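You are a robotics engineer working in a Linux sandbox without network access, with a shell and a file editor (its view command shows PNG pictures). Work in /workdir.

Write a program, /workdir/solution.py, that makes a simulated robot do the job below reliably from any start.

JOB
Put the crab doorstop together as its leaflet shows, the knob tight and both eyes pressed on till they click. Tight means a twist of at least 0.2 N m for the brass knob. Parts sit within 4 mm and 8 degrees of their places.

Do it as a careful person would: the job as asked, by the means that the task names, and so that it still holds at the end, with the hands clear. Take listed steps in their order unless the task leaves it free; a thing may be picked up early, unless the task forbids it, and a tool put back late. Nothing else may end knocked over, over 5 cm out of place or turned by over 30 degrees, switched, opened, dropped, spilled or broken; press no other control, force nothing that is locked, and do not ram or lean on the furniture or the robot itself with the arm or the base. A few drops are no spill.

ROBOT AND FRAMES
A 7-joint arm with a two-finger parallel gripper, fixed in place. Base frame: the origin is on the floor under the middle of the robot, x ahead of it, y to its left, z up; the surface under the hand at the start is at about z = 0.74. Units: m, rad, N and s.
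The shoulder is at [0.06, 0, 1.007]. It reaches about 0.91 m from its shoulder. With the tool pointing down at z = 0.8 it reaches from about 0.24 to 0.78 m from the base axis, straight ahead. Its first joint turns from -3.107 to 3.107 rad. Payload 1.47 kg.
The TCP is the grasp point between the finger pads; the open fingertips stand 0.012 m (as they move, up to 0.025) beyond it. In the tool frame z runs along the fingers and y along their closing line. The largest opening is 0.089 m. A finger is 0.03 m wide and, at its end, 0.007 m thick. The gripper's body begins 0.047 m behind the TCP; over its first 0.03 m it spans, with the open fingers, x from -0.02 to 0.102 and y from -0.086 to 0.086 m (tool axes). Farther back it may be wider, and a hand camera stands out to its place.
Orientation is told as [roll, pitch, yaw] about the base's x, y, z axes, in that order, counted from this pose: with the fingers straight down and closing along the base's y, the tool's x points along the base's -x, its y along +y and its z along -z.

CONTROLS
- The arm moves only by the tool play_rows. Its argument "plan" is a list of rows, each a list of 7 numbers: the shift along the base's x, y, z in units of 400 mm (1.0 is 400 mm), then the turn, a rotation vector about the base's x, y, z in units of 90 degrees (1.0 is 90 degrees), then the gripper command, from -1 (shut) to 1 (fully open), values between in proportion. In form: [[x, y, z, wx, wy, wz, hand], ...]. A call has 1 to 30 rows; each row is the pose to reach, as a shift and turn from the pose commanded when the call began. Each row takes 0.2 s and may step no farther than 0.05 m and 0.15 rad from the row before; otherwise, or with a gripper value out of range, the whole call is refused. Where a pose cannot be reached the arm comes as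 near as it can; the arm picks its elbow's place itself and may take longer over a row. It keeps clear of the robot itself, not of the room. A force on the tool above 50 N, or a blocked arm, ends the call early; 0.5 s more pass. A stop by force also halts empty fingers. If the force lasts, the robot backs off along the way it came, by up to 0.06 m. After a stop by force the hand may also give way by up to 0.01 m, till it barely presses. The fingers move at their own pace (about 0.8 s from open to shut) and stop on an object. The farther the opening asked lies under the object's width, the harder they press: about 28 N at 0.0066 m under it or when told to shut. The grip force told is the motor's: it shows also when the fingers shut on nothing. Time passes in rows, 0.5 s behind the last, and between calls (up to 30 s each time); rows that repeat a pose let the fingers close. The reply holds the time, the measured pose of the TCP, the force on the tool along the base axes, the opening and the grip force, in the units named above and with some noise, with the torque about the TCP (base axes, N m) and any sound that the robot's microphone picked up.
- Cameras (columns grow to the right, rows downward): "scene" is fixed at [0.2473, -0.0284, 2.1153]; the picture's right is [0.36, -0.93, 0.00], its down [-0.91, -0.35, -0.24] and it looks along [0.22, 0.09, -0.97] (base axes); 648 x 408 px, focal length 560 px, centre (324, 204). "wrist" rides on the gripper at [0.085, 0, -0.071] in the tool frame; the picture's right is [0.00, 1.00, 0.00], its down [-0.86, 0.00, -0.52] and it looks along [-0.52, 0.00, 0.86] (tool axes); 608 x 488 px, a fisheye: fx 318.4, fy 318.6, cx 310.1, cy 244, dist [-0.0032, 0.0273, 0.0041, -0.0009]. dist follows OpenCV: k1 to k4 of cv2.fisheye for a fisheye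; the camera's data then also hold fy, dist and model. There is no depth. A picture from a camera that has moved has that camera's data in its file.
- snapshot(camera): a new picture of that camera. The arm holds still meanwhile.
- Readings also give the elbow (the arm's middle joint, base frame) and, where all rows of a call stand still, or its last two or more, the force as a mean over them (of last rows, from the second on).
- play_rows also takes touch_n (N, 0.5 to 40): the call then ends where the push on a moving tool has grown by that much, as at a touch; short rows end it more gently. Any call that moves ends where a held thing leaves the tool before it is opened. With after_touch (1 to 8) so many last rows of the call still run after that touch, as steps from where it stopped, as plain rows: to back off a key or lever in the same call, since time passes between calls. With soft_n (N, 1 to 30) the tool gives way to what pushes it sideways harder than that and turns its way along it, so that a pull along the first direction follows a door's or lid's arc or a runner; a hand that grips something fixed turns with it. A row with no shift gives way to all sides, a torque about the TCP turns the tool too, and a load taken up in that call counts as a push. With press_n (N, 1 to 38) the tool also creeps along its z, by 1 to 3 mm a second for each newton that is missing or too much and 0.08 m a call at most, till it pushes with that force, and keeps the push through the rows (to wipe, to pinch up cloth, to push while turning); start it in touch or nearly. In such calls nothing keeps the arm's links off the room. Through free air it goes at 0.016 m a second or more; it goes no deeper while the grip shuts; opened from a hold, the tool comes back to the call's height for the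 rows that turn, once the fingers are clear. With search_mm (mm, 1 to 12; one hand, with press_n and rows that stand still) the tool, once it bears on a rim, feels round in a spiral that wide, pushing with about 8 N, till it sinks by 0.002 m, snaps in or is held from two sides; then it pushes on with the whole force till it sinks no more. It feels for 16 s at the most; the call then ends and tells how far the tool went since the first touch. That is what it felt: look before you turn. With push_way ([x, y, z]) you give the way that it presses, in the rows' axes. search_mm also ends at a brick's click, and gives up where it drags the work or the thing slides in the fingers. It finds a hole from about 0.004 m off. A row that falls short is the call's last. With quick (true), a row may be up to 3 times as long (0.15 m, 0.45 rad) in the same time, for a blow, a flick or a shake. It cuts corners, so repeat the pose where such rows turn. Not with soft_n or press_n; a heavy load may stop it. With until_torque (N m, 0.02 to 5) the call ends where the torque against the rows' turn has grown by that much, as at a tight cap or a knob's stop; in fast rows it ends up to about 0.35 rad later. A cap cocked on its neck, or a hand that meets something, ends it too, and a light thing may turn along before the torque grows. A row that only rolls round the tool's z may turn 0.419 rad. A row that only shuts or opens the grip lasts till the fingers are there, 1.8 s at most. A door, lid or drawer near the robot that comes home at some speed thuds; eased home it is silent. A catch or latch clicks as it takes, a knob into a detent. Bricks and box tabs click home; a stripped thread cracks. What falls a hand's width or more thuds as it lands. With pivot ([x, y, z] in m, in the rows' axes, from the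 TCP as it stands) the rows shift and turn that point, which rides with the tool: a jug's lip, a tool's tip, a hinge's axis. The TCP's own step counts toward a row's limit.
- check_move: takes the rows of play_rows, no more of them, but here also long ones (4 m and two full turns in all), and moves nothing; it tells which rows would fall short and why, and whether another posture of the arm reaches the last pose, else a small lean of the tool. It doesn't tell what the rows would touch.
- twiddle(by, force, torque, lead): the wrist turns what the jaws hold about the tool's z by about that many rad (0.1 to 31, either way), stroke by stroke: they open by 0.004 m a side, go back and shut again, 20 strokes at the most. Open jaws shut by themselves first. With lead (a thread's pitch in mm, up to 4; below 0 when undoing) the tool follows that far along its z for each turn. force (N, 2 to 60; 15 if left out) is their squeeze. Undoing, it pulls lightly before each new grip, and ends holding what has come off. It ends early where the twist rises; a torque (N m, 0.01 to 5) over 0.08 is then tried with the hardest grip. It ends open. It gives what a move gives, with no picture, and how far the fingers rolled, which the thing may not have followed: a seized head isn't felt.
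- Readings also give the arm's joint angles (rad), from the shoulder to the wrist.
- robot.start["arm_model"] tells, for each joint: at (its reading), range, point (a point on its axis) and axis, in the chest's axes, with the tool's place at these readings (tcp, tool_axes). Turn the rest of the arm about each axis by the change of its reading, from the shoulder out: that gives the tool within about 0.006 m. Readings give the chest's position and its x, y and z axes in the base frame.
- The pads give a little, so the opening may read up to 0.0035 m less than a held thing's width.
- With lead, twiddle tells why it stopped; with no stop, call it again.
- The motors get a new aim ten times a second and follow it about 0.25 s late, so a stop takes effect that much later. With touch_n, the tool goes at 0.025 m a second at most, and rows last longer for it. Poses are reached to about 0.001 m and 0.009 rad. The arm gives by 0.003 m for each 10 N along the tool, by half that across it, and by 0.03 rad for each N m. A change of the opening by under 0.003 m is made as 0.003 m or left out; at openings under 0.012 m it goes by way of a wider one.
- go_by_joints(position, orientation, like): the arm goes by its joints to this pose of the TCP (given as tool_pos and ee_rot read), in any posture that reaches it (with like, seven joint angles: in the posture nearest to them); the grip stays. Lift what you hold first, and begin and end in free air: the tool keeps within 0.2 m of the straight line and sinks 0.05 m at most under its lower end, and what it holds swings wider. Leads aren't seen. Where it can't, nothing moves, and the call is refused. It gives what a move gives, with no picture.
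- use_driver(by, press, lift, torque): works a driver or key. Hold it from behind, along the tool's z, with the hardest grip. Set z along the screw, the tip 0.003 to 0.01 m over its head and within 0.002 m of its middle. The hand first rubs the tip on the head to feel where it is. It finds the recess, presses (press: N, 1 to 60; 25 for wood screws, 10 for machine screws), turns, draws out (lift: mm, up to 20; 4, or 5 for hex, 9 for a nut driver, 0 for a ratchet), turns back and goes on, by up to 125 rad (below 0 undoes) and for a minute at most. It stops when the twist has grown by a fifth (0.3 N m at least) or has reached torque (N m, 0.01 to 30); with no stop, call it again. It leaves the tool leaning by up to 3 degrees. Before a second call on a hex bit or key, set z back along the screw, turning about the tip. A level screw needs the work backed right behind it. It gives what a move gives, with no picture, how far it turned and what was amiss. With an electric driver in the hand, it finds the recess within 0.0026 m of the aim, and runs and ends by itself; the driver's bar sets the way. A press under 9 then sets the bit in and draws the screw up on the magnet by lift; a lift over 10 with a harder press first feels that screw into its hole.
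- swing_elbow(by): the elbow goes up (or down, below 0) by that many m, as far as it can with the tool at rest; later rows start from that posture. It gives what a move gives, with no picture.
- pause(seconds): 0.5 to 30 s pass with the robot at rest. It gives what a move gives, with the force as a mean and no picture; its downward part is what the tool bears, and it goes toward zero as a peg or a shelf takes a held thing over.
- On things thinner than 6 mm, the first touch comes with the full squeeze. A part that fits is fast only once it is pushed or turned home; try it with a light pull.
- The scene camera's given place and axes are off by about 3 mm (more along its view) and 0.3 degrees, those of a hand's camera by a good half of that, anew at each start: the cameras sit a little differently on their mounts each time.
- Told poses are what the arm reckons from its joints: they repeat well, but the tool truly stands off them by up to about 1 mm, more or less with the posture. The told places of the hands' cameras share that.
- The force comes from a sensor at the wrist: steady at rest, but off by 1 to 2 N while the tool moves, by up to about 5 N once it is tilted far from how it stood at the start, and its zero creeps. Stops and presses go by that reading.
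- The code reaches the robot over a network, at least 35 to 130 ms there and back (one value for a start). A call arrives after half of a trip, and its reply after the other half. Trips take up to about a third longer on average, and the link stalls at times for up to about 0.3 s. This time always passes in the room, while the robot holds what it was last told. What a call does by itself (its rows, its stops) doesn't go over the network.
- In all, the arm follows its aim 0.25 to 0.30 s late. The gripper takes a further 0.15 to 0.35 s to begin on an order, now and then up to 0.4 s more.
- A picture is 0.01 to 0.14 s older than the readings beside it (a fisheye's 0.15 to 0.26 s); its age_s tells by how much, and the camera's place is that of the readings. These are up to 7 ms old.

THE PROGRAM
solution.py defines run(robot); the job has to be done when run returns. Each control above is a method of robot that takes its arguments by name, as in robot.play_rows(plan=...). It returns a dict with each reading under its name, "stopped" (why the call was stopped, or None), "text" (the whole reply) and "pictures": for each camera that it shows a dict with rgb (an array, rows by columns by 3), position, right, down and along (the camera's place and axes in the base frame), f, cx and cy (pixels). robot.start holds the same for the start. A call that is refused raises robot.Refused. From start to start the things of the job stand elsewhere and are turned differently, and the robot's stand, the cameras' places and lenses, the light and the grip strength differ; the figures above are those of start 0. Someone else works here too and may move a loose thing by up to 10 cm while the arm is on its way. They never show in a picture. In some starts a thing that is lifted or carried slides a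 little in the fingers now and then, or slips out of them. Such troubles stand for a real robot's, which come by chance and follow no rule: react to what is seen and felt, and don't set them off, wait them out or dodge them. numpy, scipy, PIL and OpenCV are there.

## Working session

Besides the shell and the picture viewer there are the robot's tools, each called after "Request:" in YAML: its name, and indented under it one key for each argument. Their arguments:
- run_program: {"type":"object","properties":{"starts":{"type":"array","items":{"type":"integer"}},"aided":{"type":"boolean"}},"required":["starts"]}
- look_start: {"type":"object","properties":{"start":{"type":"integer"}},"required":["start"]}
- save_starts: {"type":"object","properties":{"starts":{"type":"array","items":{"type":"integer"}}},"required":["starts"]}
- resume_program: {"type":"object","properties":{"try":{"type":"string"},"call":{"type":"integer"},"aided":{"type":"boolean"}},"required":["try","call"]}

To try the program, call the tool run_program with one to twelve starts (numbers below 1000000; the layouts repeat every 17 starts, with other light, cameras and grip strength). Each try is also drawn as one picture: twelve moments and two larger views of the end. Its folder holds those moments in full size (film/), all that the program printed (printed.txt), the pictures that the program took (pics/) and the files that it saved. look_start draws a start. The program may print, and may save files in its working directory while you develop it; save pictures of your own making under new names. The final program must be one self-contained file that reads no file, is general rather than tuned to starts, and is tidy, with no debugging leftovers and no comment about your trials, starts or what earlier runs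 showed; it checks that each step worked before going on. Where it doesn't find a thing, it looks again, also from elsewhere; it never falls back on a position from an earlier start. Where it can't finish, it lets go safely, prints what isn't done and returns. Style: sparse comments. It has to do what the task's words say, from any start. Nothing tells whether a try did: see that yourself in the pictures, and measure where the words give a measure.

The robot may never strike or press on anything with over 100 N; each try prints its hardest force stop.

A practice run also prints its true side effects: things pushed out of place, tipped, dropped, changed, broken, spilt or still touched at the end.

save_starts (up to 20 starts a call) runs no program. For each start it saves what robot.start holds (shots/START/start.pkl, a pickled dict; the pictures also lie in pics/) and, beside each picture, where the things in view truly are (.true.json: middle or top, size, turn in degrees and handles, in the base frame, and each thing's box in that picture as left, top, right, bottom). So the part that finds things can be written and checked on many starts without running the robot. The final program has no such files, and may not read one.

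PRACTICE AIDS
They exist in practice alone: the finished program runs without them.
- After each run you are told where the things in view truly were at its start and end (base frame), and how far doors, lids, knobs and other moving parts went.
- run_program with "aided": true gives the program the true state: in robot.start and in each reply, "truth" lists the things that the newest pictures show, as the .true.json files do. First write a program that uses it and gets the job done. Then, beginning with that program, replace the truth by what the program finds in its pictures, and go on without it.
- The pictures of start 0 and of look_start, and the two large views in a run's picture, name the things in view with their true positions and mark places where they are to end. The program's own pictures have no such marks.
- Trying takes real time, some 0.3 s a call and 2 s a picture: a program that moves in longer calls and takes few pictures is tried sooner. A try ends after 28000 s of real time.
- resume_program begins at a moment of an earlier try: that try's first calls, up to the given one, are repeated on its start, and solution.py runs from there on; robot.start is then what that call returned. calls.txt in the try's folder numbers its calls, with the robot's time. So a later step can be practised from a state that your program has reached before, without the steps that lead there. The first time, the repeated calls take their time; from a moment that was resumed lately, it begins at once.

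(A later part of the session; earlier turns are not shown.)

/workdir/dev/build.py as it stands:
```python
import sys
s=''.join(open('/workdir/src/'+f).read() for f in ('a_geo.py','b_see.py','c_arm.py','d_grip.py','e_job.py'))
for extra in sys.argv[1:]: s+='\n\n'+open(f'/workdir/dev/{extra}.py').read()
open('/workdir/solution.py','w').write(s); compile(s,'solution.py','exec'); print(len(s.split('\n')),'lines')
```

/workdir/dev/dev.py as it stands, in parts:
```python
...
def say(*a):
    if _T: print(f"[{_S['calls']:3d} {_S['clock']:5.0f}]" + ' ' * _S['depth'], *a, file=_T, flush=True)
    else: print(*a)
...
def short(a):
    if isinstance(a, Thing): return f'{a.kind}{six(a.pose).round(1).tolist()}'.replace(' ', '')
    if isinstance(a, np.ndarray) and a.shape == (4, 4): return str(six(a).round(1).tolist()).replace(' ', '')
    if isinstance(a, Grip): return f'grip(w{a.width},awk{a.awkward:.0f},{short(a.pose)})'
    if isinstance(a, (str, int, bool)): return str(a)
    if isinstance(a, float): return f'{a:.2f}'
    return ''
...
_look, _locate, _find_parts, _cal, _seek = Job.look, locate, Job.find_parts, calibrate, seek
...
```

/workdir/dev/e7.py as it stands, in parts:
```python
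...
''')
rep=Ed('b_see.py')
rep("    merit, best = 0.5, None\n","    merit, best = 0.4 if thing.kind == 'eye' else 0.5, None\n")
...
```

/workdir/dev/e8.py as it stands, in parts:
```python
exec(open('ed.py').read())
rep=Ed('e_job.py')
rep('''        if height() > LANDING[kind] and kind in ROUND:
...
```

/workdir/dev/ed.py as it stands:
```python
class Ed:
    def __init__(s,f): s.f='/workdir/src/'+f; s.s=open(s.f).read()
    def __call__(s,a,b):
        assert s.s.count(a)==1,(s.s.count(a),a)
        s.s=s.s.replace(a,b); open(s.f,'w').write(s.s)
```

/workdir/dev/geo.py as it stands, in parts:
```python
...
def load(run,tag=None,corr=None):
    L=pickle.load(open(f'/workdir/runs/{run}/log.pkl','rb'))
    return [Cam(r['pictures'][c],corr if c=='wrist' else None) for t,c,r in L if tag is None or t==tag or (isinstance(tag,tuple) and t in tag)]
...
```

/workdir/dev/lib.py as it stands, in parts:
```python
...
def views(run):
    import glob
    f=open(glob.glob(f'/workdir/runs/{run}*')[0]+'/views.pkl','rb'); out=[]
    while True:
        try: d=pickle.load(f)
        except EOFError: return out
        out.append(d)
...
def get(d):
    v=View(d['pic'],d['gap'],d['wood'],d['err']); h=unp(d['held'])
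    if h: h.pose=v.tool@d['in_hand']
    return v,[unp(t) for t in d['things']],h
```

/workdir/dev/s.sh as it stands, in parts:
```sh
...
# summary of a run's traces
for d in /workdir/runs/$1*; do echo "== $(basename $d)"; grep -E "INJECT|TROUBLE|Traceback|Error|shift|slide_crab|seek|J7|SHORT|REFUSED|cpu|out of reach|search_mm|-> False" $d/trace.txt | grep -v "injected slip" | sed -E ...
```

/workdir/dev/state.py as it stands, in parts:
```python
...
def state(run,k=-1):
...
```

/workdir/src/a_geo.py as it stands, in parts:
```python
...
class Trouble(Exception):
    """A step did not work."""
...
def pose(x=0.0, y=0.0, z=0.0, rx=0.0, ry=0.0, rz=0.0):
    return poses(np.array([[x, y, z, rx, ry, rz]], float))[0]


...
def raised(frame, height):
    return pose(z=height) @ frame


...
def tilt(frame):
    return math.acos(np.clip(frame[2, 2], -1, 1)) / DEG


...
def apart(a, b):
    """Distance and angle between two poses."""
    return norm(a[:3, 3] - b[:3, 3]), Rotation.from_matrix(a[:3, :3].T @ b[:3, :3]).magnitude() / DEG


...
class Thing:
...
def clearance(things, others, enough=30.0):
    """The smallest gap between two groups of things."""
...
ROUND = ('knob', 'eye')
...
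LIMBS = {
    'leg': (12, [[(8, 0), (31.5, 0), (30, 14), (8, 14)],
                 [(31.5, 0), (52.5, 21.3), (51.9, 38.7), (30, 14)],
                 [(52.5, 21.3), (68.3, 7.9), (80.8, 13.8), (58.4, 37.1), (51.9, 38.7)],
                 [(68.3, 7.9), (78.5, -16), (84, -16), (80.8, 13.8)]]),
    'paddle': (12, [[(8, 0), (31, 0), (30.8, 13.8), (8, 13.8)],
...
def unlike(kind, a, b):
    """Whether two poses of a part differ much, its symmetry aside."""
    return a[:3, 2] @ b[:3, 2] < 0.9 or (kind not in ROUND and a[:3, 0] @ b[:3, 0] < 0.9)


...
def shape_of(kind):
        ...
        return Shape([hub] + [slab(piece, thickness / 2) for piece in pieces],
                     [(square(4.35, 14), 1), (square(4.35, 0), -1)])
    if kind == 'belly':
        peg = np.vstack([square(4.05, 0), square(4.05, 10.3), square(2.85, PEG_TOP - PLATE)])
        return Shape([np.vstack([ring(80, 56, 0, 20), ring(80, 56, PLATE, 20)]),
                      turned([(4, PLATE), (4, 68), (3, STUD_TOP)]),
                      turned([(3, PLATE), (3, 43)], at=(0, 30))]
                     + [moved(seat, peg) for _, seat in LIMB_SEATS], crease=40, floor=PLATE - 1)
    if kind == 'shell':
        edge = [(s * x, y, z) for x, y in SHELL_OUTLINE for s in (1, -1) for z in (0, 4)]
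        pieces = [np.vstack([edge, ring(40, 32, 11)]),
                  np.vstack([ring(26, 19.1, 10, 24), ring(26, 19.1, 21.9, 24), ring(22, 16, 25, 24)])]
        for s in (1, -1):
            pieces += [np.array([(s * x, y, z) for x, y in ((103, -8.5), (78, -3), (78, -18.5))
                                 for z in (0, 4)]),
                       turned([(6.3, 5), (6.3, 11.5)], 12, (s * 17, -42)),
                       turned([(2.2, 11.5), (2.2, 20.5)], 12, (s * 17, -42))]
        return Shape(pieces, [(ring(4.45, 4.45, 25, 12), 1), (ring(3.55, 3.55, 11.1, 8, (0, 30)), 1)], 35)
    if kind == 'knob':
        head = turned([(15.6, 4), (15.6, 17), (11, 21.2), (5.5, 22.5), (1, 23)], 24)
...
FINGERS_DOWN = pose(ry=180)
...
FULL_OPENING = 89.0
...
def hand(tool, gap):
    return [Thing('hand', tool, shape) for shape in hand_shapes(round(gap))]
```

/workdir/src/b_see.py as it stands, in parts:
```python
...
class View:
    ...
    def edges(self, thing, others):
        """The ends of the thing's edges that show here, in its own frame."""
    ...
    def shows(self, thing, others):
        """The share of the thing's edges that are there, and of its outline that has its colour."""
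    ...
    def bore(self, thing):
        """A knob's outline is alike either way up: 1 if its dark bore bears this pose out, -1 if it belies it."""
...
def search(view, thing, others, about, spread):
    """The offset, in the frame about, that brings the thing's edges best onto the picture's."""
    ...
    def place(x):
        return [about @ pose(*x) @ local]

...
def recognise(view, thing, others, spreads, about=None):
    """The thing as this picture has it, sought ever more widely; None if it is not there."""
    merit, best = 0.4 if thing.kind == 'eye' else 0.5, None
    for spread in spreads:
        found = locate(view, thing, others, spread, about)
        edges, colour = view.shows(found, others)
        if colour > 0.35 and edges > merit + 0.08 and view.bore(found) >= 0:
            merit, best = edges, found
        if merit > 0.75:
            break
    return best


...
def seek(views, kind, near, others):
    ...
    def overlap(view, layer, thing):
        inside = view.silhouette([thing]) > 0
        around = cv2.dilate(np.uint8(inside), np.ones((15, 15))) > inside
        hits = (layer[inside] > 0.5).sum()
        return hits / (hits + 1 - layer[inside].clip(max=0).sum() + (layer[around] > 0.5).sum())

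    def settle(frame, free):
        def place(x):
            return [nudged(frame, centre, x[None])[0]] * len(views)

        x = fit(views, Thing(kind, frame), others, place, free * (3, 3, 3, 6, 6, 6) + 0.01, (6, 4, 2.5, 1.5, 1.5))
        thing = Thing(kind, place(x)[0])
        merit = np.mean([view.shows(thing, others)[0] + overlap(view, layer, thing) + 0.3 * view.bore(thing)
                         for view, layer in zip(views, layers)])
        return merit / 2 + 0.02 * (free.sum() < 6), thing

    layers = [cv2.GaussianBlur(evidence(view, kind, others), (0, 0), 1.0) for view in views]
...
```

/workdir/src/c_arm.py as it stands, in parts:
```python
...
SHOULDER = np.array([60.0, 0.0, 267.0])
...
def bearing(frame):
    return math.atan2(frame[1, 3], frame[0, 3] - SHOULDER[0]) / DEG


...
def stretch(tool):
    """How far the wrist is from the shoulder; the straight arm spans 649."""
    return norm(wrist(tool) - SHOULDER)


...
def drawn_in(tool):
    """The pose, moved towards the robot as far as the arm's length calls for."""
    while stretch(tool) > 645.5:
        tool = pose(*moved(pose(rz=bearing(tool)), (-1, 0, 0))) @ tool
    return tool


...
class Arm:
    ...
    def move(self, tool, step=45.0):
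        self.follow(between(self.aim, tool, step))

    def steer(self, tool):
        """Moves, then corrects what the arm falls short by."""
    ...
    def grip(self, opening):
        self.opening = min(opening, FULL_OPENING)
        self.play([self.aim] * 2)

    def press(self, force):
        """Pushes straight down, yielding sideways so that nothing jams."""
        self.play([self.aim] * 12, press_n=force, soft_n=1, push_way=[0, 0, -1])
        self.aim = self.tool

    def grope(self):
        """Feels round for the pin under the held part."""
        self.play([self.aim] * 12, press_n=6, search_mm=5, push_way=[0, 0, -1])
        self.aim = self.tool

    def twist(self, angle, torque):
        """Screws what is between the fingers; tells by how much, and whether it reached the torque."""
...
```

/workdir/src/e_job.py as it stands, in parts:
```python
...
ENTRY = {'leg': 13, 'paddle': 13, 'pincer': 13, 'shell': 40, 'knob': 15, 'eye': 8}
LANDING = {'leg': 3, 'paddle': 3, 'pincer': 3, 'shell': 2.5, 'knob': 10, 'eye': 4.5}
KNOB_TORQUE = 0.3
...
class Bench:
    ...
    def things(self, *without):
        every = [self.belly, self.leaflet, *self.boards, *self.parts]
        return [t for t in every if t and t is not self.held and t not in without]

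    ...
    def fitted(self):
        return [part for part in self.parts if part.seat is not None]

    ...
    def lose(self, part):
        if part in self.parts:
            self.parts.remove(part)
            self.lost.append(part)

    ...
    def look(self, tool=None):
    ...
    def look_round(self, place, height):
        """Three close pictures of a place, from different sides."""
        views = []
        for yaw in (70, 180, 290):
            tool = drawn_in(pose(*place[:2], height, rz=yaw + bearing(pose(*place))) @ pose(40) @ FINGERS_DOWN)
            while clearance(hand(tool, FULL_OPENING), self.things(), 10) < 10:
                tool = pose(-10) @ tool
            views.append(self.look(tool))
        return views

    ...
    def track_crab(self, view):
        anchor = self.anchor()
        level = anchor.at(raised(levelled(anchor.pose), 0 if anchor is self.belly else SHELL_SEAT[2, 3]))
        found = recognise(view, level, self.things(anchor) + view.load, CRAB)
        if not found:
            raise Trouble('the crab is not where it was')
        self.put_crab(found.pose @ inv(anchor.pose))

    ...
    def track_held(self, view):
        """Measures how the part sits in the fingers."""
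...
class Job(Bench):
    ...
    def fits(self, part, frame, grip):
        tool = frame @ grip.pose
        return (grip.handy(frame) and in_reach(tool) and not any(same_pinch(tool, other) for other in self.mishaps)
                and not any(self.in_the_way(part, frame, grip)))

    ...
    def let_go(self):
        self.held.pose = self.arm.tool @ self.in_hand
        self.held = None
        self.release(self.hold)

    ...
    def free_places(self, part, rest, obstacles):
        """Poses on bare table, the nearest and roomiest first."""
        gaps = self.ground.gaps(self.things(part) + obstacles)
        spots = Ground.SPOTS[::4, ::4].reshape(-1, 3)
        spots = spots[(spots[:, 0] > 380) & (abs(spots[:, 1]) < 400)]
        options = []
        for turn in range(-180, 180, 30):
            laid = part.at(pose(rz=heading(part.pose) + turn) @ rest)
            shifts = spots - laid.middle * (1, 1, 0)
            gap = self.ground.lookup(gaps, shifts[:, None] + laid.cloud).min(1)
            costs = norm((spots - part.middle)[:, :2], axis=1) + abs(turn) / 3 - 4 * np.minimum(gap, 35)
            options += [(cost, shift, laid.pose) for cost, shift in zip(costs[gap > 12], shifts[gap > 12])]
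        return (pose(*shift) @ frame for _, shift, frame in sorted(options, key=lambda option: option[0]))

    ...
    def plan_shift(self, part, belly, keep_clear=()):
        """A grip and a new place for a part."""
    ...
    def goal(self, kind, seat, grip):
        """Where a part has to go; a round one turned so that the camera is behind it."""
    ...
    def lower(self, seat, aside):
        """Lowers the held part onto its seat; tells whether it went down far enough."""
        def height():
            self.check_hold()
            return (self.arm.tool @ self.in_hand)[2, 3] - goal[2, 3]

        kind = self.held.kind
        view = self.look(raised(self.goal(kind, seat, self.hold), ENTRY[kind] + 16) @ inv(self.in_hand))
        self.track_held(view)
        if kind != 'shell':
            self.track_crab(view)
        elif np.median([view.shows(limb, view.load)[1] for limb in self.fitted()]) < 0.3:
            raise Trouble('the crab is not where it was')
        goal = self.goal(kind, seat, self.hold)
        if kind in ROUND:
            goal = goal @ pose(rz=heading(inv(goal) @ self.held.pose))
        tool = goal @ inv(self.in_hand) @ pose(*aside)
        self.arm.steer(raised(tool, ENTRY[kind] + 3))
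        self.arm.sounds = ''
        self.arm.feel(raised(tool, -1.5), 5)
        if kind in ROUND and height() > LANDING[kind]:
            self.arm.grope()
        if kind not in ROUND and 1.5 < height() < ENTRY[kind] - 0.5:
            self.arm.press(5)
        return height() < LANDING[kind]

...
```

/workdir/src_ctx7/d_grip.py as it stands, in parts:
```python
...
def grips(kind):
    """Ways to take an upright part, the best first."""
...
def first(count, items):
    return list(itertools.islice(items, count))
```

View /workdir/v/a.png

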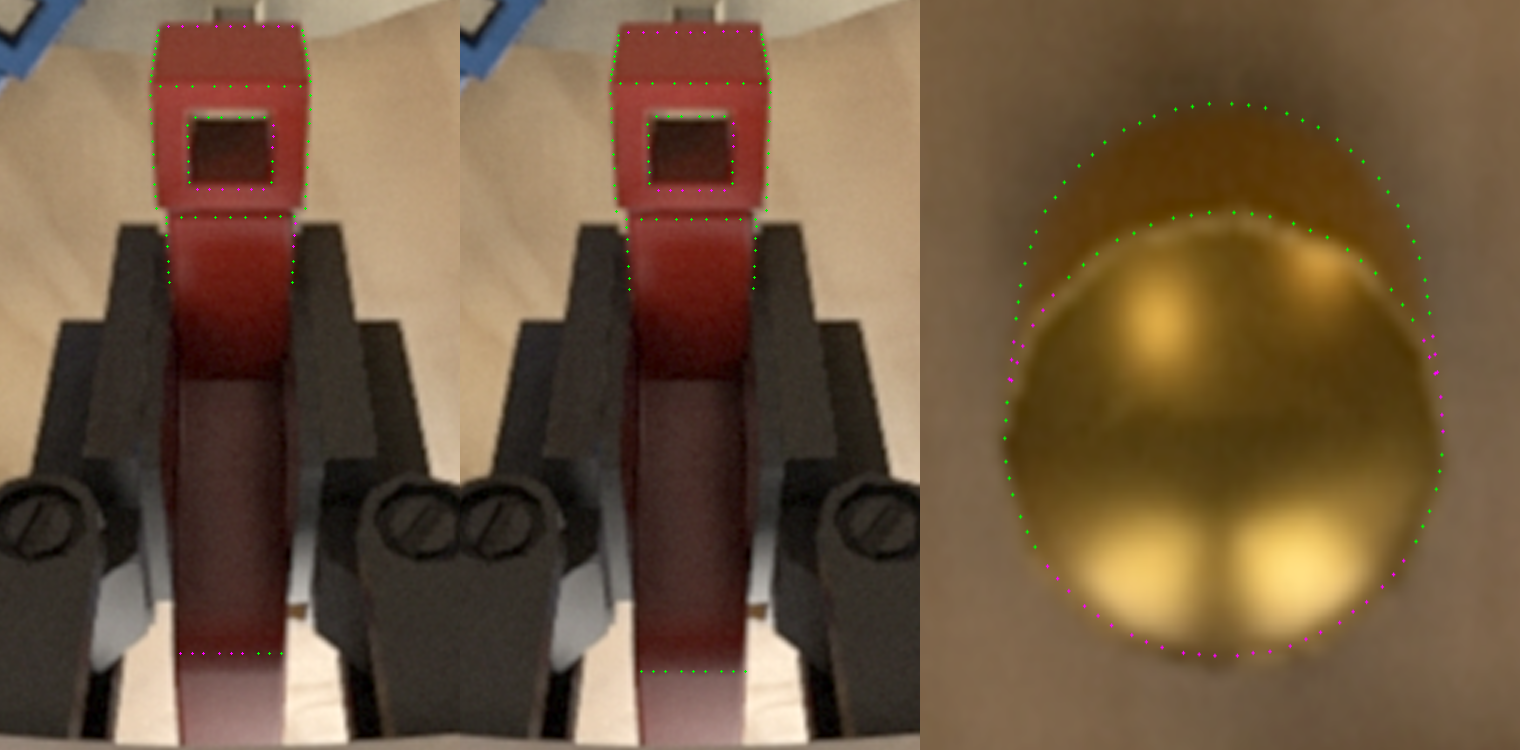

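```bash
cd /workdir/dev; cat > t56.py <<'E'
import re,glob,os,collections
import numpy as np
rows=[]; low=collections.defaultdict(list)
for d in sorted(glob.glob('/workdir/runs/01[5-9]*')+glob.glob('/workdir/runs/0[23]*')):
    if not os.path.exists(d+'/trace.txt'): continue
    L=open(d+'/trace.txt').read().split('\n'); G=collections.OrderedDict()
    for i,l in enumerate(L):
        m=re.search(r'v(\d+) (\w+) (\w+)\[[^\]]*\] d \[([^\]]*)\] shows \[([^\]]*)\] (\d+)',l)
        if m: G.setdefault((m[1],m[2],m[3]),[]).append((i,np.array(m[4].split(),float),np.array(m[5].split(),float)))
    for (n,who,kind),a in G.items():
        low[who,kind].append(max(x[2][0] for x in a))
        if who=='track_held' and len(a)>1 and max(x[2][0] for x in a[1:])>a[0][2][0]+0.07:
            b=max(a[1:],key=lambda x:x[2][0]); nxt=[l for l in L[a[-1][0]:a[-1][0]+9] if re.search('lower|confirm|tighten|press_home|TROUBLE|search_mm|pick|survey',l)]
            print(os.path.basename(d)[:3],os.path.basename(d)[9:],n,kind,a[0][2][0],b[2][0],'x,z,pitch',a[0][1][[0,2,4]].round(1),b[1][[0,2,4]].round(1),re.search('lower|confirm|tighten|press_home|TROUBLE|search_mm|pick|survey',nxt[0])[0] if nxt else '')
for k,a in sorted(low.items()): print(k,len(a),np.sort(a)[:9].tolist())
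E
python t56.py | cut -c1-120 | tail -62
```

```text
020 13 20 leg 0.32 0.58 x,z,pitch [-0.5 -0.   0. ] [  3.9   6.6 -17.2] pick
020 13 64 leg 0.73 0.9 x,z,pitch [-0.3  0.2  0. ] [-0.5  1.4  1.8] pick
020 16 20 leg 0.71 0.79 x,z,pitch [-0.3  0.7 -0. ] [-0.5  0.9 -0.3] confirm
020 9 12 leg 0.32 0.47 x,z,pitch [-1.5  0.3 -0. ] [  4.5  16.5 -32.1] pick
020 9 29 leg 0.27 0.94 x,z,pitch [ 1.4 -0.1  0.1] [  2.   13.2 -23.8] pick
021 1 71 pincer 0.7 0.86 x,z,pitch [-0.2  0.7 -0.1] [ 0.1 -0.4 -2.1] confirm
021 10 105 knob 0.69 0.89 x,z,pitch [-0.2 -1.9 -0.1] [ 0.7 -3.  -1.1] search_mm
021 14 70 paddle 0.73 0.95 x,z,pitch [ 0.  -0.1 -0. ] [-0.1 -0.1 -1.6] confirm
021 3 45 paddle 0.71 0.89 x,z,pitch [-1.4 -0.2  0.2] [-0.9  1.3  4. ] confirm
021 3 154 paddle 0.48 0.89 x,z,pitch [-1.4 -1.3 -0.4] [ 1.3 11.5  0.4] pick
021 3 204 paddle 0.65 0.79 x,z,pitch [ 1.2 -0.8  0.2] [ 2.2 -1.3  0.5] pick
021 6 60 pincer 0.62 0.71 x,z,pitch [ 0.3 -0.1 -0.1] [ 1.3 -1.1 -0.8] pick
021 7 16 leg 0.52 1.0 x,z,pitch [-0.4 -0.2  0.1] [ 1.6 18.2  0.7] confirm
021 7 51 paddle 0.75 0.83 x,z,pitch [-0.2  1.7  0.9] [1.2 0.1 0.2] pick
021 7 96 pincer 0.61 0.75 x,z,pitch [-0.5 -0.6  0. ] [-0.4 -1.5 -1. ] confirm
021 7 113 eye 0.75 1.0 x,z,pitch [-0.5  0.1  0.1] [-1.6  0.8  3.8] press_home
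024 3 28 paddle 0.71 0.87 x,z,pitch [-1.  -0.7 -0. ] [-1.7  2.4  4.6] confirm
026 103 35 pincer 0.58 0.92 x,z,pitch [ 0.4 -1.9  0.2] [ 1.8 -5.   0. ] confirm
026 106 32 leg 0.75 0.84 x,z,pitch [ 0.7  0.  -0.1] [ 0.5  0.2 -0.6] confirm
026 106 41 paddle 0.74 0.92 x,z,pitch [ 0.2  0.1 -0.2] [-0.1  0.4 -2. ] confirm
026 107 11 leg 0.7 0.97 x,z,pitch [-0.4  0.   0.1] [-0.8  1.8  2.8] confirm
026 110 32 paddle 0.74 0.97 x,z,pitch [-1.6 -0.1  0.2] [-1.7  1.5  3. ] confirm
027 117 22 leg 0.75 0.94 x,z,pitch [ 0.6 -0.1 -0.2] [-0.   2.6  1.4] confirm
031 112 51 pincer 0.54 0.79 x,z,pitch [3.5 0.6 0. ] [-0.6  9.4  0.2] lower
031 112 54 pincer 0.75 0.87 x,z,pitch [ 0. -0. -0.] [-0.3  1.6  2.7] confirm
031 205 16 leg 0.73 0.97 x,z,pitch [-0.6  0.2 -0.2] [-1.   0.8 -1.9] confirm
031 205 40 pincer 0.75 0.83 x,z,pitch [-0.9  0.4 -0. ] [-0.8 -1.9 -3.9] lower
031 205 43 pincer 0.72 0.84 x,z,pitch [ 0.1 -0.2  0.1] [0.  0.6 3.4] TROUBLE
031 205 47 pincer 0.69 0.92 x,z,pitch [-0.4 -0.3  0.1] [-0.6  0.9  3.4] pick
031 205 63 pincer 0.53 0.81 x,z,pitch [-0.2 -0.2 -0. ] [ 2.1 -5.1 -0.1] confirm
031 229 47 knob 0.65 0.88 x,z,pitch [0.3 1.6 0.1] [ 1.6 -0.4 -1.7] pick
031 234 14 leg 0.75 0.91 x,z,pitch [ 0.2  0.2 -0.2] [-0.2  0.5 -1.1] confirm
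031 234 41 pincer 0.43 1.0 x,z,pitch [-2.  -0.5  0.1] [ 2.3 -6.3  2.2] confirm
('begin', 'belly') 24 [0.82, 0.82, 0.84, 0.84, 0.84, 0.84, 0.84, 0.85, 0.85]
('confirm', 'eye') 80 [0.86, 0.87, 0.88, 0.88, 0.88, 0.88, 0.88, 0.88, 0.89]
('confirm', 'knob') 40 [0.77, 0.77, 0.77, 0.79, 0.79, 0.79, 0.81, 0.81, 0.83]
('confirm', 'leg') 267 [0.78, 0.81, 0.81, 0.82, 0.83, 0.83, 0.83, 0.84, 0.84]
('confirm', 'paddle') 83 [0.71, 0.78, 0.81, 0.83, 0.83, 0.84, 0.84, 0.85, 0.85]
('confirm', 'pincer') 83 [0.77, 0.8, 0.8, 0.81, 0.82, 0.82, 0.85, 0.85, 0.86]
('confirm', 'shell') 40 [0.82, 0.83, 0.84, 0.85, 0.85, 0.85, 0.85, 0.85, 0.85]
('grasp', 'belly') 31 [0.82, 0.82, 0.83, 0.83, 0.83, 0.83, 0.83, 0.83, 0.83]
('grasp', 'eye') 84 [0.1, 0.48, 0.48, 0.5, 0.59, 0.69, 0.71, 0.76, 0.76]
('grasp', 'knob') 87 [0.48, 0.56, 0.65, 0.65, 0.69, 0.69, 0.71, 0.71, 0.73]
('grasp', 'leg') 321 [0.0, 0.0, 0.31, 0.78, 0.78, 0.78, 0.79, 0.79, 0.79]
('grasp', 'paddle') 290 [0.73, 0.76, 0.76, 0.78, 0.79, 0.79, 0.79, 0.8, 0.8]
('grasp', 'pincer') 96 [0.76, 0.76, 0.76, 0.76, 0.76, 0.76, 0.78, 0.79, 0.8]
('grasp', 'shell') 46 [0.08, 0.11, 0.81, 0.82, 0.83, 0.83, 0.83, 0.83, 0.84]
('pick', 'belly') 4 [0.83, 0.86, 0.87, 0.87]
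('pick', 'eye') 10 [0.76, 0.77, 0.81, 0.84, 0.87, 0.9, 0.92, 0.93, 0.95]
('pick', 'knob') 9 [0.52, 0.52, 0.65, 0.67, 0.71, 0.87, 0.88, 0.94, 0.94]
('pick', 'leg') 50 [0.75, 0.79, 0.82, 0.89, 0.89, 0.89, 0.89, 0.89, 0.9]
('pick', 'paddle') 20 [0.77, 0.78, 0.8, 0.83, 0.84, 0.84, 0.85, 0.86, 0.86]
('pick', 'pincer') 21 [0.75, 0.76, 0.76, 0.76, 0.76, 0.78, 0.78, 0.8, 0.8]
('pick', 'shell') 10 [0.83, 0.84, 0.86, 0.9, 0.9, 0.9, 0.91, 0.92, 0.92]
('track_crab', 'belly') 771 [0.0, 0.0, 0.61, 0.63, 0.64, 0.64, 0.66, 0.68, 0.7]
('track_crab', 'shell') 293 [0.75, 0.75, 0.76, 0.76, 0.76, 0.77, 0.77, 0.77, 0.77]
('track_held', 'eye') 87 [0.82, 0.83, 0.83, 0.84, 0.85, 0.85, 0.86, 0.86, 0.86]
('track_held', 'knob') 118 [0.73, 0.76, 0.76, 0.77, 0.78, 0.78, 0.79, 0.8, 0.82]
('track_held', 'leg') 391 [0.47, 0.47, 0.58, 0.66, 0.72, 0.75, 0.75, 0.76, 0.76]
('track_held', 'paddle') 308 [0.43, 0.69, 0.72, 0.74, 0.75, 0.76, 0.76, 0.76, 0.76]
('track_held', 'pincer') 114 [0.71, 0.71, 0.75, 0.75, 0.76, 0.76, 0.76, 0.77, 0.78]
('track_held', 'shell') 66 [0.76, 0.79, 0.79, 0.8, 0.81, 0.81, 0.82, 0.83, 0.83]
```

```bash
cd /workdir/dev; cat > e9.py <<'E'
exec(open('ed.py').read())
rep=Ed('b_see.py')
rep("    merit, best = 0.4 if thing.kind == 'eye' else 0.5, None\n","    merit, best = 0.4 if thing.kind in ROUND else 0.48, None\n")
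rep("edges > merit + 0.08 and","edges > merit + 0.1 and")
rep('''        merit = np.mean([view.shows(thing, others)[0] + overlap(view, layer, thing) + 0.3 * view.bore(thing)
                         for view, layer in zip(views, layers)])
        return merit / 2 + 0.02 * (free.sum() < 6), thing
''','''        merits = [view.shows(thing, others)[0] + overlap(view, layer, thing) + 0.3 * view.bore(thing)
                  for view, layer in zip(views, layers) if len(view.edges(thing, others)) >= 6]
        return sum(merits) / max(2, len(merits)) / 2 + 0.02 * (free.sum() < 6), thing
''')
rep=Ed('e_job.py')
rep('''        """Three close pictures of a place, from different sides."""
        views = []
        for yaw in (70, 180, 290):
            tool = drawn_in(pose(*place[:2], height, rz=yaw + bearing(pose(*place))) @ pose(40) @ FINGERS_DOWN)
            while clearance(hand(tool, FULL_OPENING), self.things(), 10) < 10:
                tool = pose(-10) @ tool
''','''        """Three close pictures of a place, from different sides; for a far one the hand leans out."""
        lean = np.clip((norm(place - SHOULDER) - 770) / 3, 0, 40)
        centre = pose(*place[:2], rz=bearing(pose(*place))) @ pose(ry=-lean)
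        views = []
        for yaw in (70, 180, 290):
            tool = drawn_in(centre @ pose(z=height, rz=yaw) @ pose(40) @ FINGERS_DOWN)
            while clearance(hand(tool, FULL_OPENING), self.things(), 10) < 10:
                tool = pose(-10, 0, lean / 4) @ tool
''')
rep('''        view = self.look(raised(self.goal(kind, seat, self.hold), ENTRY[kind] + 16) @ inv(self.in_hand))
        self.track_held(view)
        if kind != 'shell':
            self.track_crab(view)
        elif np.median([view.shows(limb, view.load)[1] for limb in self.fitted()]) < 0.3:
            raise Trouble('the crab is not where it was')
''','''        hover = raised(self.goal(kind, seat, self.hold), ENTRY[kind] + 16) @ inv(self.in_hand)
        # The carapace would hide the belly, so it is held aside for the look.
        view = self.look(pose(-100, 0, 10) @ hover if kind == 'shell' else hover)
        self.track_held(view)
        self.track_crab(view)
''')
rep('''        self.arm.steer(raised(tool, ENTRY[kind] + 3))
''','''        if kind == 'shell':
            self.arm.move(raised(tool, ENTRY[kind] + 26))
        self.arm.steer(raised(tool, ENTRY[kind] + 3))
''')
rep('''        if kind in ROUND and height() > LANDING[kind]:
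            self.arm.grope()
        if kind not in ROUND and 1.5 < height() < ENTRY[kind] - 0.5:
            self.arm.press(5)
''','''        for _ in range(2):
            if kind not in ROUND and 1.5 < height() < ENTRY[kind] - 0.5:
                self.arm.press(5)
        if kind not in LIMBS and height() > LANDING[kind]:
            self.arm.grope()
''')
E
python e9.py; sed -n '/\[496/,$p' ../runs/031_start112/trace.txt | grep -E "TROUBLE|seek|shift|slide|pick|mount|lose" | sed -E 's/grip\((w[0-9.]+,awk[0-9]+),[^)]*\)/\1/; s/\.[0-9]+([],])/\1/g; s/ +/ /g' | cut -c1-140; grep -B12 "\[496.*TROUBLE" ../runs/031_start112/trace.txt | cut -c1-150 | tail -7
```

```text
[496 973] TROUBLE the arm stopped: stopped in row 9: the held thing left the tool; the commanded pose is now the measured one
[497 974] lose eye[684,-101,98,-0,0,35]
[518 1007] seek eye [698.52 -79.29 15. ] v 87 NONE None
[528 1033] seek eye [768.6 -28.02 15. ] v 90 NONE None
[538 1057] seek eye [664.3 -38.95 15. ] v 93 NONE None
[548 1081] seek eye [663.1 96.47 15. ] v 96 NONE None
[558 1100] seek eye [730.28 117.51 15. ] v 99 NONE None
[568 1123] seek eye [692.78 124.52 15. ] v 102 NONE None
[588 1152] pick eye[791,-223,-0,-0,-0,0] w15,awk14
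[597 1168] mount eye [17,-42,42,0,0,0]
[639 1235] seek eye [693.47 -68.41 15. ] v 117 NONE None
[649 1260] seek eye [766.61 -30.75 15. ] v 120 NONE None
[659 1284] seek eye [664.7 -39.09 15. ] v 123 eye[704,-79,22,25,-166,-47] [148.07 0.58 0.83 0]
[659 1284] slide_crab 
[682 1332] shift eye[704,-79,22,25,-166,-47] w15,awk22 [511,-67,5,17,-111,-123]
[682 1332] pick eye[704,-79,22,25,-166,-47] w15,awk22
[685 1340] lose eye[704,-79,22,25,-166,-47]
[685 1340] TROUBLE the eye is not where it was
[708 1382] seek eye [696.03 -59.96 15. ] v 135 eye[691,-57,5,79,31,34] [84. 0.81 0.85 0]
[708 1382] shift eye[691,-57,5,79,31,34] w15,awk16 [703,-76,5,83,-12,-14]
[708 1382] pick eye[691,-57,5,79,31,34] w15,awk16
[735 1424] shift eye[703,-76,5,83,-12,-14] w15,awk26 [700,-88,0,0,0,102]
[735 1424] pick eye[703,-76,5,83,-12,-14] w15,awk26
[757 1463] pick eye[700,-88,0,0,0,102] w15,awk0
[768 1485] mount eye [-17,-42,42,0,0,0]
[493   968]  play_rows {'touch_n': 6} z 25.9 F [1.  0.3 0. ] Tz -0.01 gap 0.0244 
[494   969]  shut on 15.6
[495   971]  play_rows {'touch_n': 5} z 38.7 F [ 0.4  0.2 -0.3] Tz -0.01 gap 0.0156 
[495   971] mount eye [17.0,-42.0,42.8,0.0,0.0,0.0]
[495   971]  lower [17.0,-42.0,42.8,0.0,0.0,0.0] 
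[496   973]   play_rows {} z 124.3 F [0.9 0.8 0.3] Tz 0.0 gap 0.0 stopped in row 9: the held thing left the tool
[496   973]   TROUBLE the arm stopped: stopped in row 9: the held thing left the tool; the commanded pose is now the measured one
```

```bash
cd /workdir/dev; cat > t57.py <<'E'
exec(open("lib.py").read())
import re,glob,os
part=int(sys.argv[1])
for d in sorted(glob.glob('/workdir/runs/021*')+glob.glob('/workdir/runs/02[67]*')+glob.glob('/workdir/runs/031*'))[part::2]:
    S=re.findall(r'seek (\w+) \[([^\]]*)\] v (\d+) (\S+)',open(d+'/trace.txt').read())[:14]
    if not S: continue
    f=open(d+'/views.pkl','rb'); V=[]
    try:
        while len(V)<int(S[-1][2])+3: V.append(pickle.load(f))
    except EOFError: pass
    for kind,near,n,old in S:
        n=int(n); vs=[get(x)[0] for x in V[n:n+3]]; T=get(V[n])[1]
        r=_seek(vs,kind,np.array(near.split(),float),T)
        o=None if old=='NONE' else pose(*map(float,old[old.index('[')+1:-1].split(',')))
        same=(o is None and r is None) or (o is not None and r is not None and apart(o,r.pose)[0]<3 and not unlike(kind,o,r.pose))
        print('same' if same else f'{os.path.basename(d)} {n} {kind} {old} -> {short(r)} {r and [round(v.shows(r,T)[0],2) for v in vs]}',flush=True)
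E
export OMP_NUM_THREADS=1; (timeout 570 python t57.py 0 > /tmp/a0 2>&1 &  timeout 570 python t57.py 1 > /tmp/a1 2>&1; wait); cat /tmp/a0 /tmp/a1 | sort | uniq -c | cut -c1-190
```

```text
      1 021_start10 78 knob NONE -> knob[663.9,37.5,64.8,31.7,164.5,47.1] [0.76, 0.89, 0.8]
      1 021_start10 82 knob knob[665.8,39.2,45.8,0.3,32.7,175.8] -> knob[664.0,37.6,64.3,32.0,164.5,46.9] [0.72, 0.77, 0.82]
      1 021_start10 89 knob NONE -> knob[663.8,37.5,64.4,32.6,164.2,47.0] [0.62, 0.84, 0.8]
      1 021_start10 92 knob NONE -> knob[663.7,37.5,64.4,31.9,164.4,47.2] [0.73, 0.89, 0.84]
      1 021_start10 96 knob knob[666.2,39.1,46.1,1.0,-32.9,-173.5] -> knob[664.2,37.5,64.6,30.8,164.7,47.4] [0.75, 0.82, 0.82]
      1 021_start15 35 paddle paddle[689.7,-28.2,34.1,-32.5,-12.7,46.0] -> paddle[684.2,-22.5,45.8,134.9,58.4,13.9] [0.72, 0.72, 0.75]
      1 031_start211 110 eye NONE -> eye[890.3,-231.7,0.0,0.0,0.0,-78.9] [0.97, 0.0, 0.95]
      1 031_start211 56 eye NONE -> eye[890.4,-231.6,0.0,-0.0,-0.0,-105.1] [0.97, 0.0, 0.95]
      1 031_start211 83 eye NONE -> eye[890.1,-231.5,0.0,-0.0,-0.0,-118.1] [0.95, 0.0, 0.97]
     66 same
```

```bash
cd /workdir/dev; cat > t58.py <<'E'
exec(open("state.py").read())
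_views=views
def views(run):
    f=open('/workdir/runs/031_start211/views.pkl','rb'); return [pickle.load(f) for _ in range(57)]
j=state('031_start211',56)
for kind in ('eye','knob'):
  for x,y in [(840,-280),(860,-280),(880,-280),(890,-232),(900,-280),(910,-280)]:
    e=Thing(kind,pose(x,y)); j.parts.append(e); t=time.time()
    ways=[g for g in grips(kind) if j.fits(e,e.pose,g)]
    p=j.plan_shift(e,j.belly.pose)
    print(kind,x,y,round(norm((x-60,y))),len(ways),p and (short(p[1]),round(180-tilt(e.pose@p[1].pose)),round(stretch(e.pose@p[1].pose)),short(p[2])),round(time.time()-t,1))
    j.parts.remove(e)
print(short(j.leaflet))
E
OMP_NUM_THREADS=1 python t58.py
```

```text
eye 840 -280 829 4 ('grip(w15.5,awk35,[-6.2,0.0,30.8,171.7,-0.0,54.1])', 35, 631, '[844.0,-280.0,0.0,0.0,0.0,-30.0]') 0.6
eye 860 -280 848 2 ('grip(w15.5,awk42,[-6.0,0.0,30.4,168.0,-0.0,64.5])', 42, 636, '[844.0,-280.0,0.0,0.0,0.0,0.0]') 1.3
eye 880 -280 866 0 ('grip(w15.5,awk10,[-9.9,5.7,27.5,149.0,-39.9,66.3])', 48, 636, '[844.0,-280.0,0.0,0.0,0.0,0.0]') 1.6
eye 890 -232 862 0 ('grip(w15.5,awk10,[-10.0,2.7,28.6,161.8,-21.3,62.1])', 42, 639, '[844.0,-232.0,0.0,0.0,0.0,0.0]') 1.5
eye 900 -280 885 0 None 2.7
eye 910 -280 895 0 None 2.7
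knob 840 -280 829 4 ('grip(w31,awk35,[-4.1,0.0,31.6,171.7,-0.0,54.1])', 35, 633, '[844.0,-280.0,0.0,0.0,0.0,-30.0]') 0.2
knob 860 -280 848 2 ('grip(w31,awk42,[-5.0,0.0,31.3,168.0,-0.0,64.5])', 42, 636, '[844.0,-280.0,0.0,0.0,0.0,0.0]') 0.7
knob 880 -280 866 0 ('grip(w31,awk15,[-6.8,3.9,26.1,144.3,-38.7,73.5])', 54, 635, '[844.0,-280.0,0.0,0.0,0.0,0.0]') 0.7
knob 890 -232 862 0 ('grip(w31,awk15,[-7.6,2.0,26.1,153.3,-20.2,78.1])', 54, 629, '[844.0,-216.0,0.0,0.0,0.0,0.0]') 0.7
knob 900 -280 885 0 None 1.3
knob 910 -280 895 0 None 1.3
leaflet[860.4,49.7,0.0,0.0,0.0,1.0]
```

```bash
cd /workdir/dev; cat > e9.py <<'E'
exec(open('ed.py').read())
rep=Ed('e_job.py')
rep('''        """Poses on bare table, the nearest and roomiest first."""
''','''        """Poses on bare table, the nearest, roomiest and easiest to reach first."""
''')
rep('''        options = []
        for turn in range(-180, 180, 30):
''','''        effort = norm((spots - part.middle)[:, :2], axis=1) + 2 * np.maximum(norm(spots - SHOULDER, axis=1) - 780, 0)
        options = []
        for turn in range(-180, 180, 30):
''')
rep("costs = norm((spots - part.middle)[:, :2], axis=1) + abs(turn) / 3","costs = effort + abs(turn) / 3")
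E
python e9.py; OMP_NUM_THREADS=1 python t58.py | head -4; cat > inj2.py <<'E'
# fault injection: knob left half screwed, click not heard, false alarm on a fastened part
_tighten, _ph, _confirm = Job.tighten, Job.press_home, Job.confirm
_F = set()
def tighten(self):
    if 'k' not in _F:
        _F.add('k'); self.arm.twist(15, KNOB_TORQUE); self.arm.grip(0); self.let_go(); say('INJECT knob left'); raise Trouble('injected')
    return _tighten(self)
def press_home(self, eye):
    r = _ph(self, eye)
    if 'e' not in _F:
        _F.add('e'); say('INJECT no click', r); return False
    return r
def confirm(self, part, seat):
    if part.kind in ROUND and part.kind not in _F:
        _F.add(part.kind); self.lose(part); say('INJECT false alarm'); raise Trouble('injected')
    return _confirm(self, part, seat)
Job.tighten, Job.press_home, Job.confirm = tighten, press_home, confirm
E
cd ..; python dev/build.py dev inj2
```

```text
eye 840 -280 829 4 ('grip(w15.5,awk35,[-6.2,0.0,30.8,171.7,-0.0,54.1])', 35, 631, '[748.0,-248.0,0.0,0.0,0.0,0.0]') 0.6
eye 860 -280 848 2 ('grip(w15.5,awk42,[-6.0,0.0,30.4,168.0,-0.0,64.5])', 42, 636, '[748.0,-248.0,0.0,0.0,0.0,0.0]') 1.3
eye 880 -280 866 0 ('grip(w15.5,awk10,[-9.9,5.7,27.5,149.0,-39.9,66.3])', 48, 636, '[748.0,-248.0,0.0,0.0,0.0,0.0]') 1.5
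eye 890 -232 862 0 ('grip(w15.5,awk10,[-10.0,2.7,28.6,161.8,-21.3,62.1])', 42, 639, '[764.0,-200.0,0.0,0.0,0.0,0.0]') 1.4
1926 lines
```

Request:
run_program:
  starts: [211,117]
  aided: true

```text
start 211: the program ran to its end; ended at 1095 s after 547 calls; force stops 0; side effects: none; picture: runs/032_start211/film.png
truly, at the start (base frame, m): walking leg middle [0.536, 0.26, 0.775], turned 144.0 degrees; swimming paddle middle [0.517, 0.23, 0.769], turned 144.0 degrees; walking leg middle [0.495, 0.203, 0.775], turned 144.0 degrees; pincer middle [0.467, 0.18, 0.778], turned 144.0 degrees; walking leg middle [0.454, 0.146, 0.775], turned 144.0 degrees; walking leg middle [0.575, -0.132, 0.775], turned 154.0 degrees; pincer middle [0.551, -0.159, 0.778], turned 154.0 degrees; walking leg middle [0.545, -0.195, 0.775], turned 154.0 degrees; walking leg middle [0.53, -0.226, 0.775], turned 154.0 degrees; swimming paddle middle [0.516, -0.258, 0.769], turned 154.0 degrees; carapace middle [0.772, 0.285, 0.752], turned -92.0 degrees; brass knob middle [0.782, -0.201, 0.751], turned -53.0 degrees; crab eye middle [0.817, -0.278, 0.752], turned -119.0 degrees; peg board middle [0.535, -0.19, 0.755], turned -116.0 degrees; peg board middle [0.486, 0.209, 0.755], turned -126.0 degrees; crab belly middle [0.72, 0.04, 0.775], turned -90.0 degrees
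truly, at the end (base frame, m): walking leg middle [0.722, 0.145, 0.769], turned 88.0 degrees; swimming paddle middle [0.793, -0.012, 0.763], turned -30.0 degrees; walking leg middle [0.681, 0.134, 0.769], turned 115.0 degrees; pincer middle [0.638, 0.097, 0.772], turned 152.0 degrees; walking leg middle [0.763, 0.131, 0.769], turned 62.0 degrees; walking leg middle [0.681, -0.054, 0.769], turned -115.0 degrees; pincer middle [0.638, -0.017, 0.772], turned -152.0 degrees; walking leg middle [0.723, -0.066, 0.769], turned -88.0 degrees; walking leg middle [0.763, -0.051, 0.769], turned -62.0 degrees; swimming paddle middle [0.792, 0.091, 0.763], turned 30.0 degrees; carapace middle [0.721, 0.04, 0.782], turned -90.0 degrees; brass knob middle [0.72, 0.04, 0.806], turned 52.0 degrees; crab eye middle [0.679, 0.057, 0.796], turned -118.0 degrees; crab eye middle [0.679, 0.023, 0.796], turned -98.0 degrees; peg board middle [0.486, 0.209, 0.755], turned -126.0 degrees; green pane middle [0.575, 0.49, 0.795], turned 0.0 degrees
The crab doorstop is together.

start 117: the program ran to its end; ended at 1046 s after 506 calls; force stops 0; side effects: none; picture: runs/032_start117/film.png
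truly, at the start (base frame, m): walking leg middle [0.608, 0.345, 0.775], turned 178.0 degrees; swimming paddle middle [0.609, 0.31, 0.769], turned 178.0 degrees; walking leg middle [0.606, 0.275, 0.775], turned 178.0 degrees; pincer middle [0.596, 0.24, 0.778], turned 178.0 degrees; walking leg middle [0.604, 0.205, 0.775], turned 178.0 degrees; walking leg middle [0.631, -0.152, 0.775], turned 149.0 degrees; pincer middle [0.605, -0.177, 0.778], turned 149.0 degrees; walking leg middle [0.595, -0.212, 0.775], turned 149.0 degrees; walking leg middle [0.578, -0.242, 0.775], turned 149.0 degrees; swimming paddle middle [0.561, -0.273, 0.769], turned 149.0 degrees; carapace middle [0.745, 0.317, 0.752], turned -86.0 degrees; brass knob middle [0.627, -0.056, 0.751], turned -63.0 degrees; crab eye middle [0.808, -0.231, 0.752], turned -75.0 degrees; crab eye middle [0.768, -0.297, 0.752], turned -60.0 degrees; peg board middle [0.586, -0.207, 0.755], turned -121.0 degrees
truly, at the end (base frame, m): walking leg middle [0.763, 0.131, 0.769], turned 62.0 degrees; swimming paddle middle [0.792, -0.011, 0.763], turned -30.0 degrees; walking leg middle [0.721, 0.146, 0.769], turned 89.0 degrees; pincer middle [0.638, 0.097, 0.772], turned 152.0 degrees; walking leg middle [0.68, 0.134, 0.769], turned 115.0 degrees; walking leg middle [0.681, -0.054, 0.769], turned -115.0 degrees; pincer middle [0.638, -0.017, 0.772], turned -152.0 degrees; walking leg middle [0.722, -0.065, 0.769], turned -88.0 degrees; walking leg middle [0.763, -0.051, 0.769], turned -62.0 degrees; swimming paddle middle [0.791, 0.092, 0.763], turned 30.0 degrees; carapace middle [0.72, 0.041, 0.782], turned -90.0 degrees; brass knob middle [0.72, 0.04, 0.806], turned -177.0 degrees; crab eye middle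 [0.678, 0.058, 0.796], turned -76.0 degrees; crab eye middle [0.678, 0.024, 0.796], turned -55.0 degrees; peg board middle [0.596, 0.275, 0.755], turned -92.0 degrees; green pane middle [0.575, 0.49, 0.795], turned 0.0 degrees
The crab doorstop is together.
```

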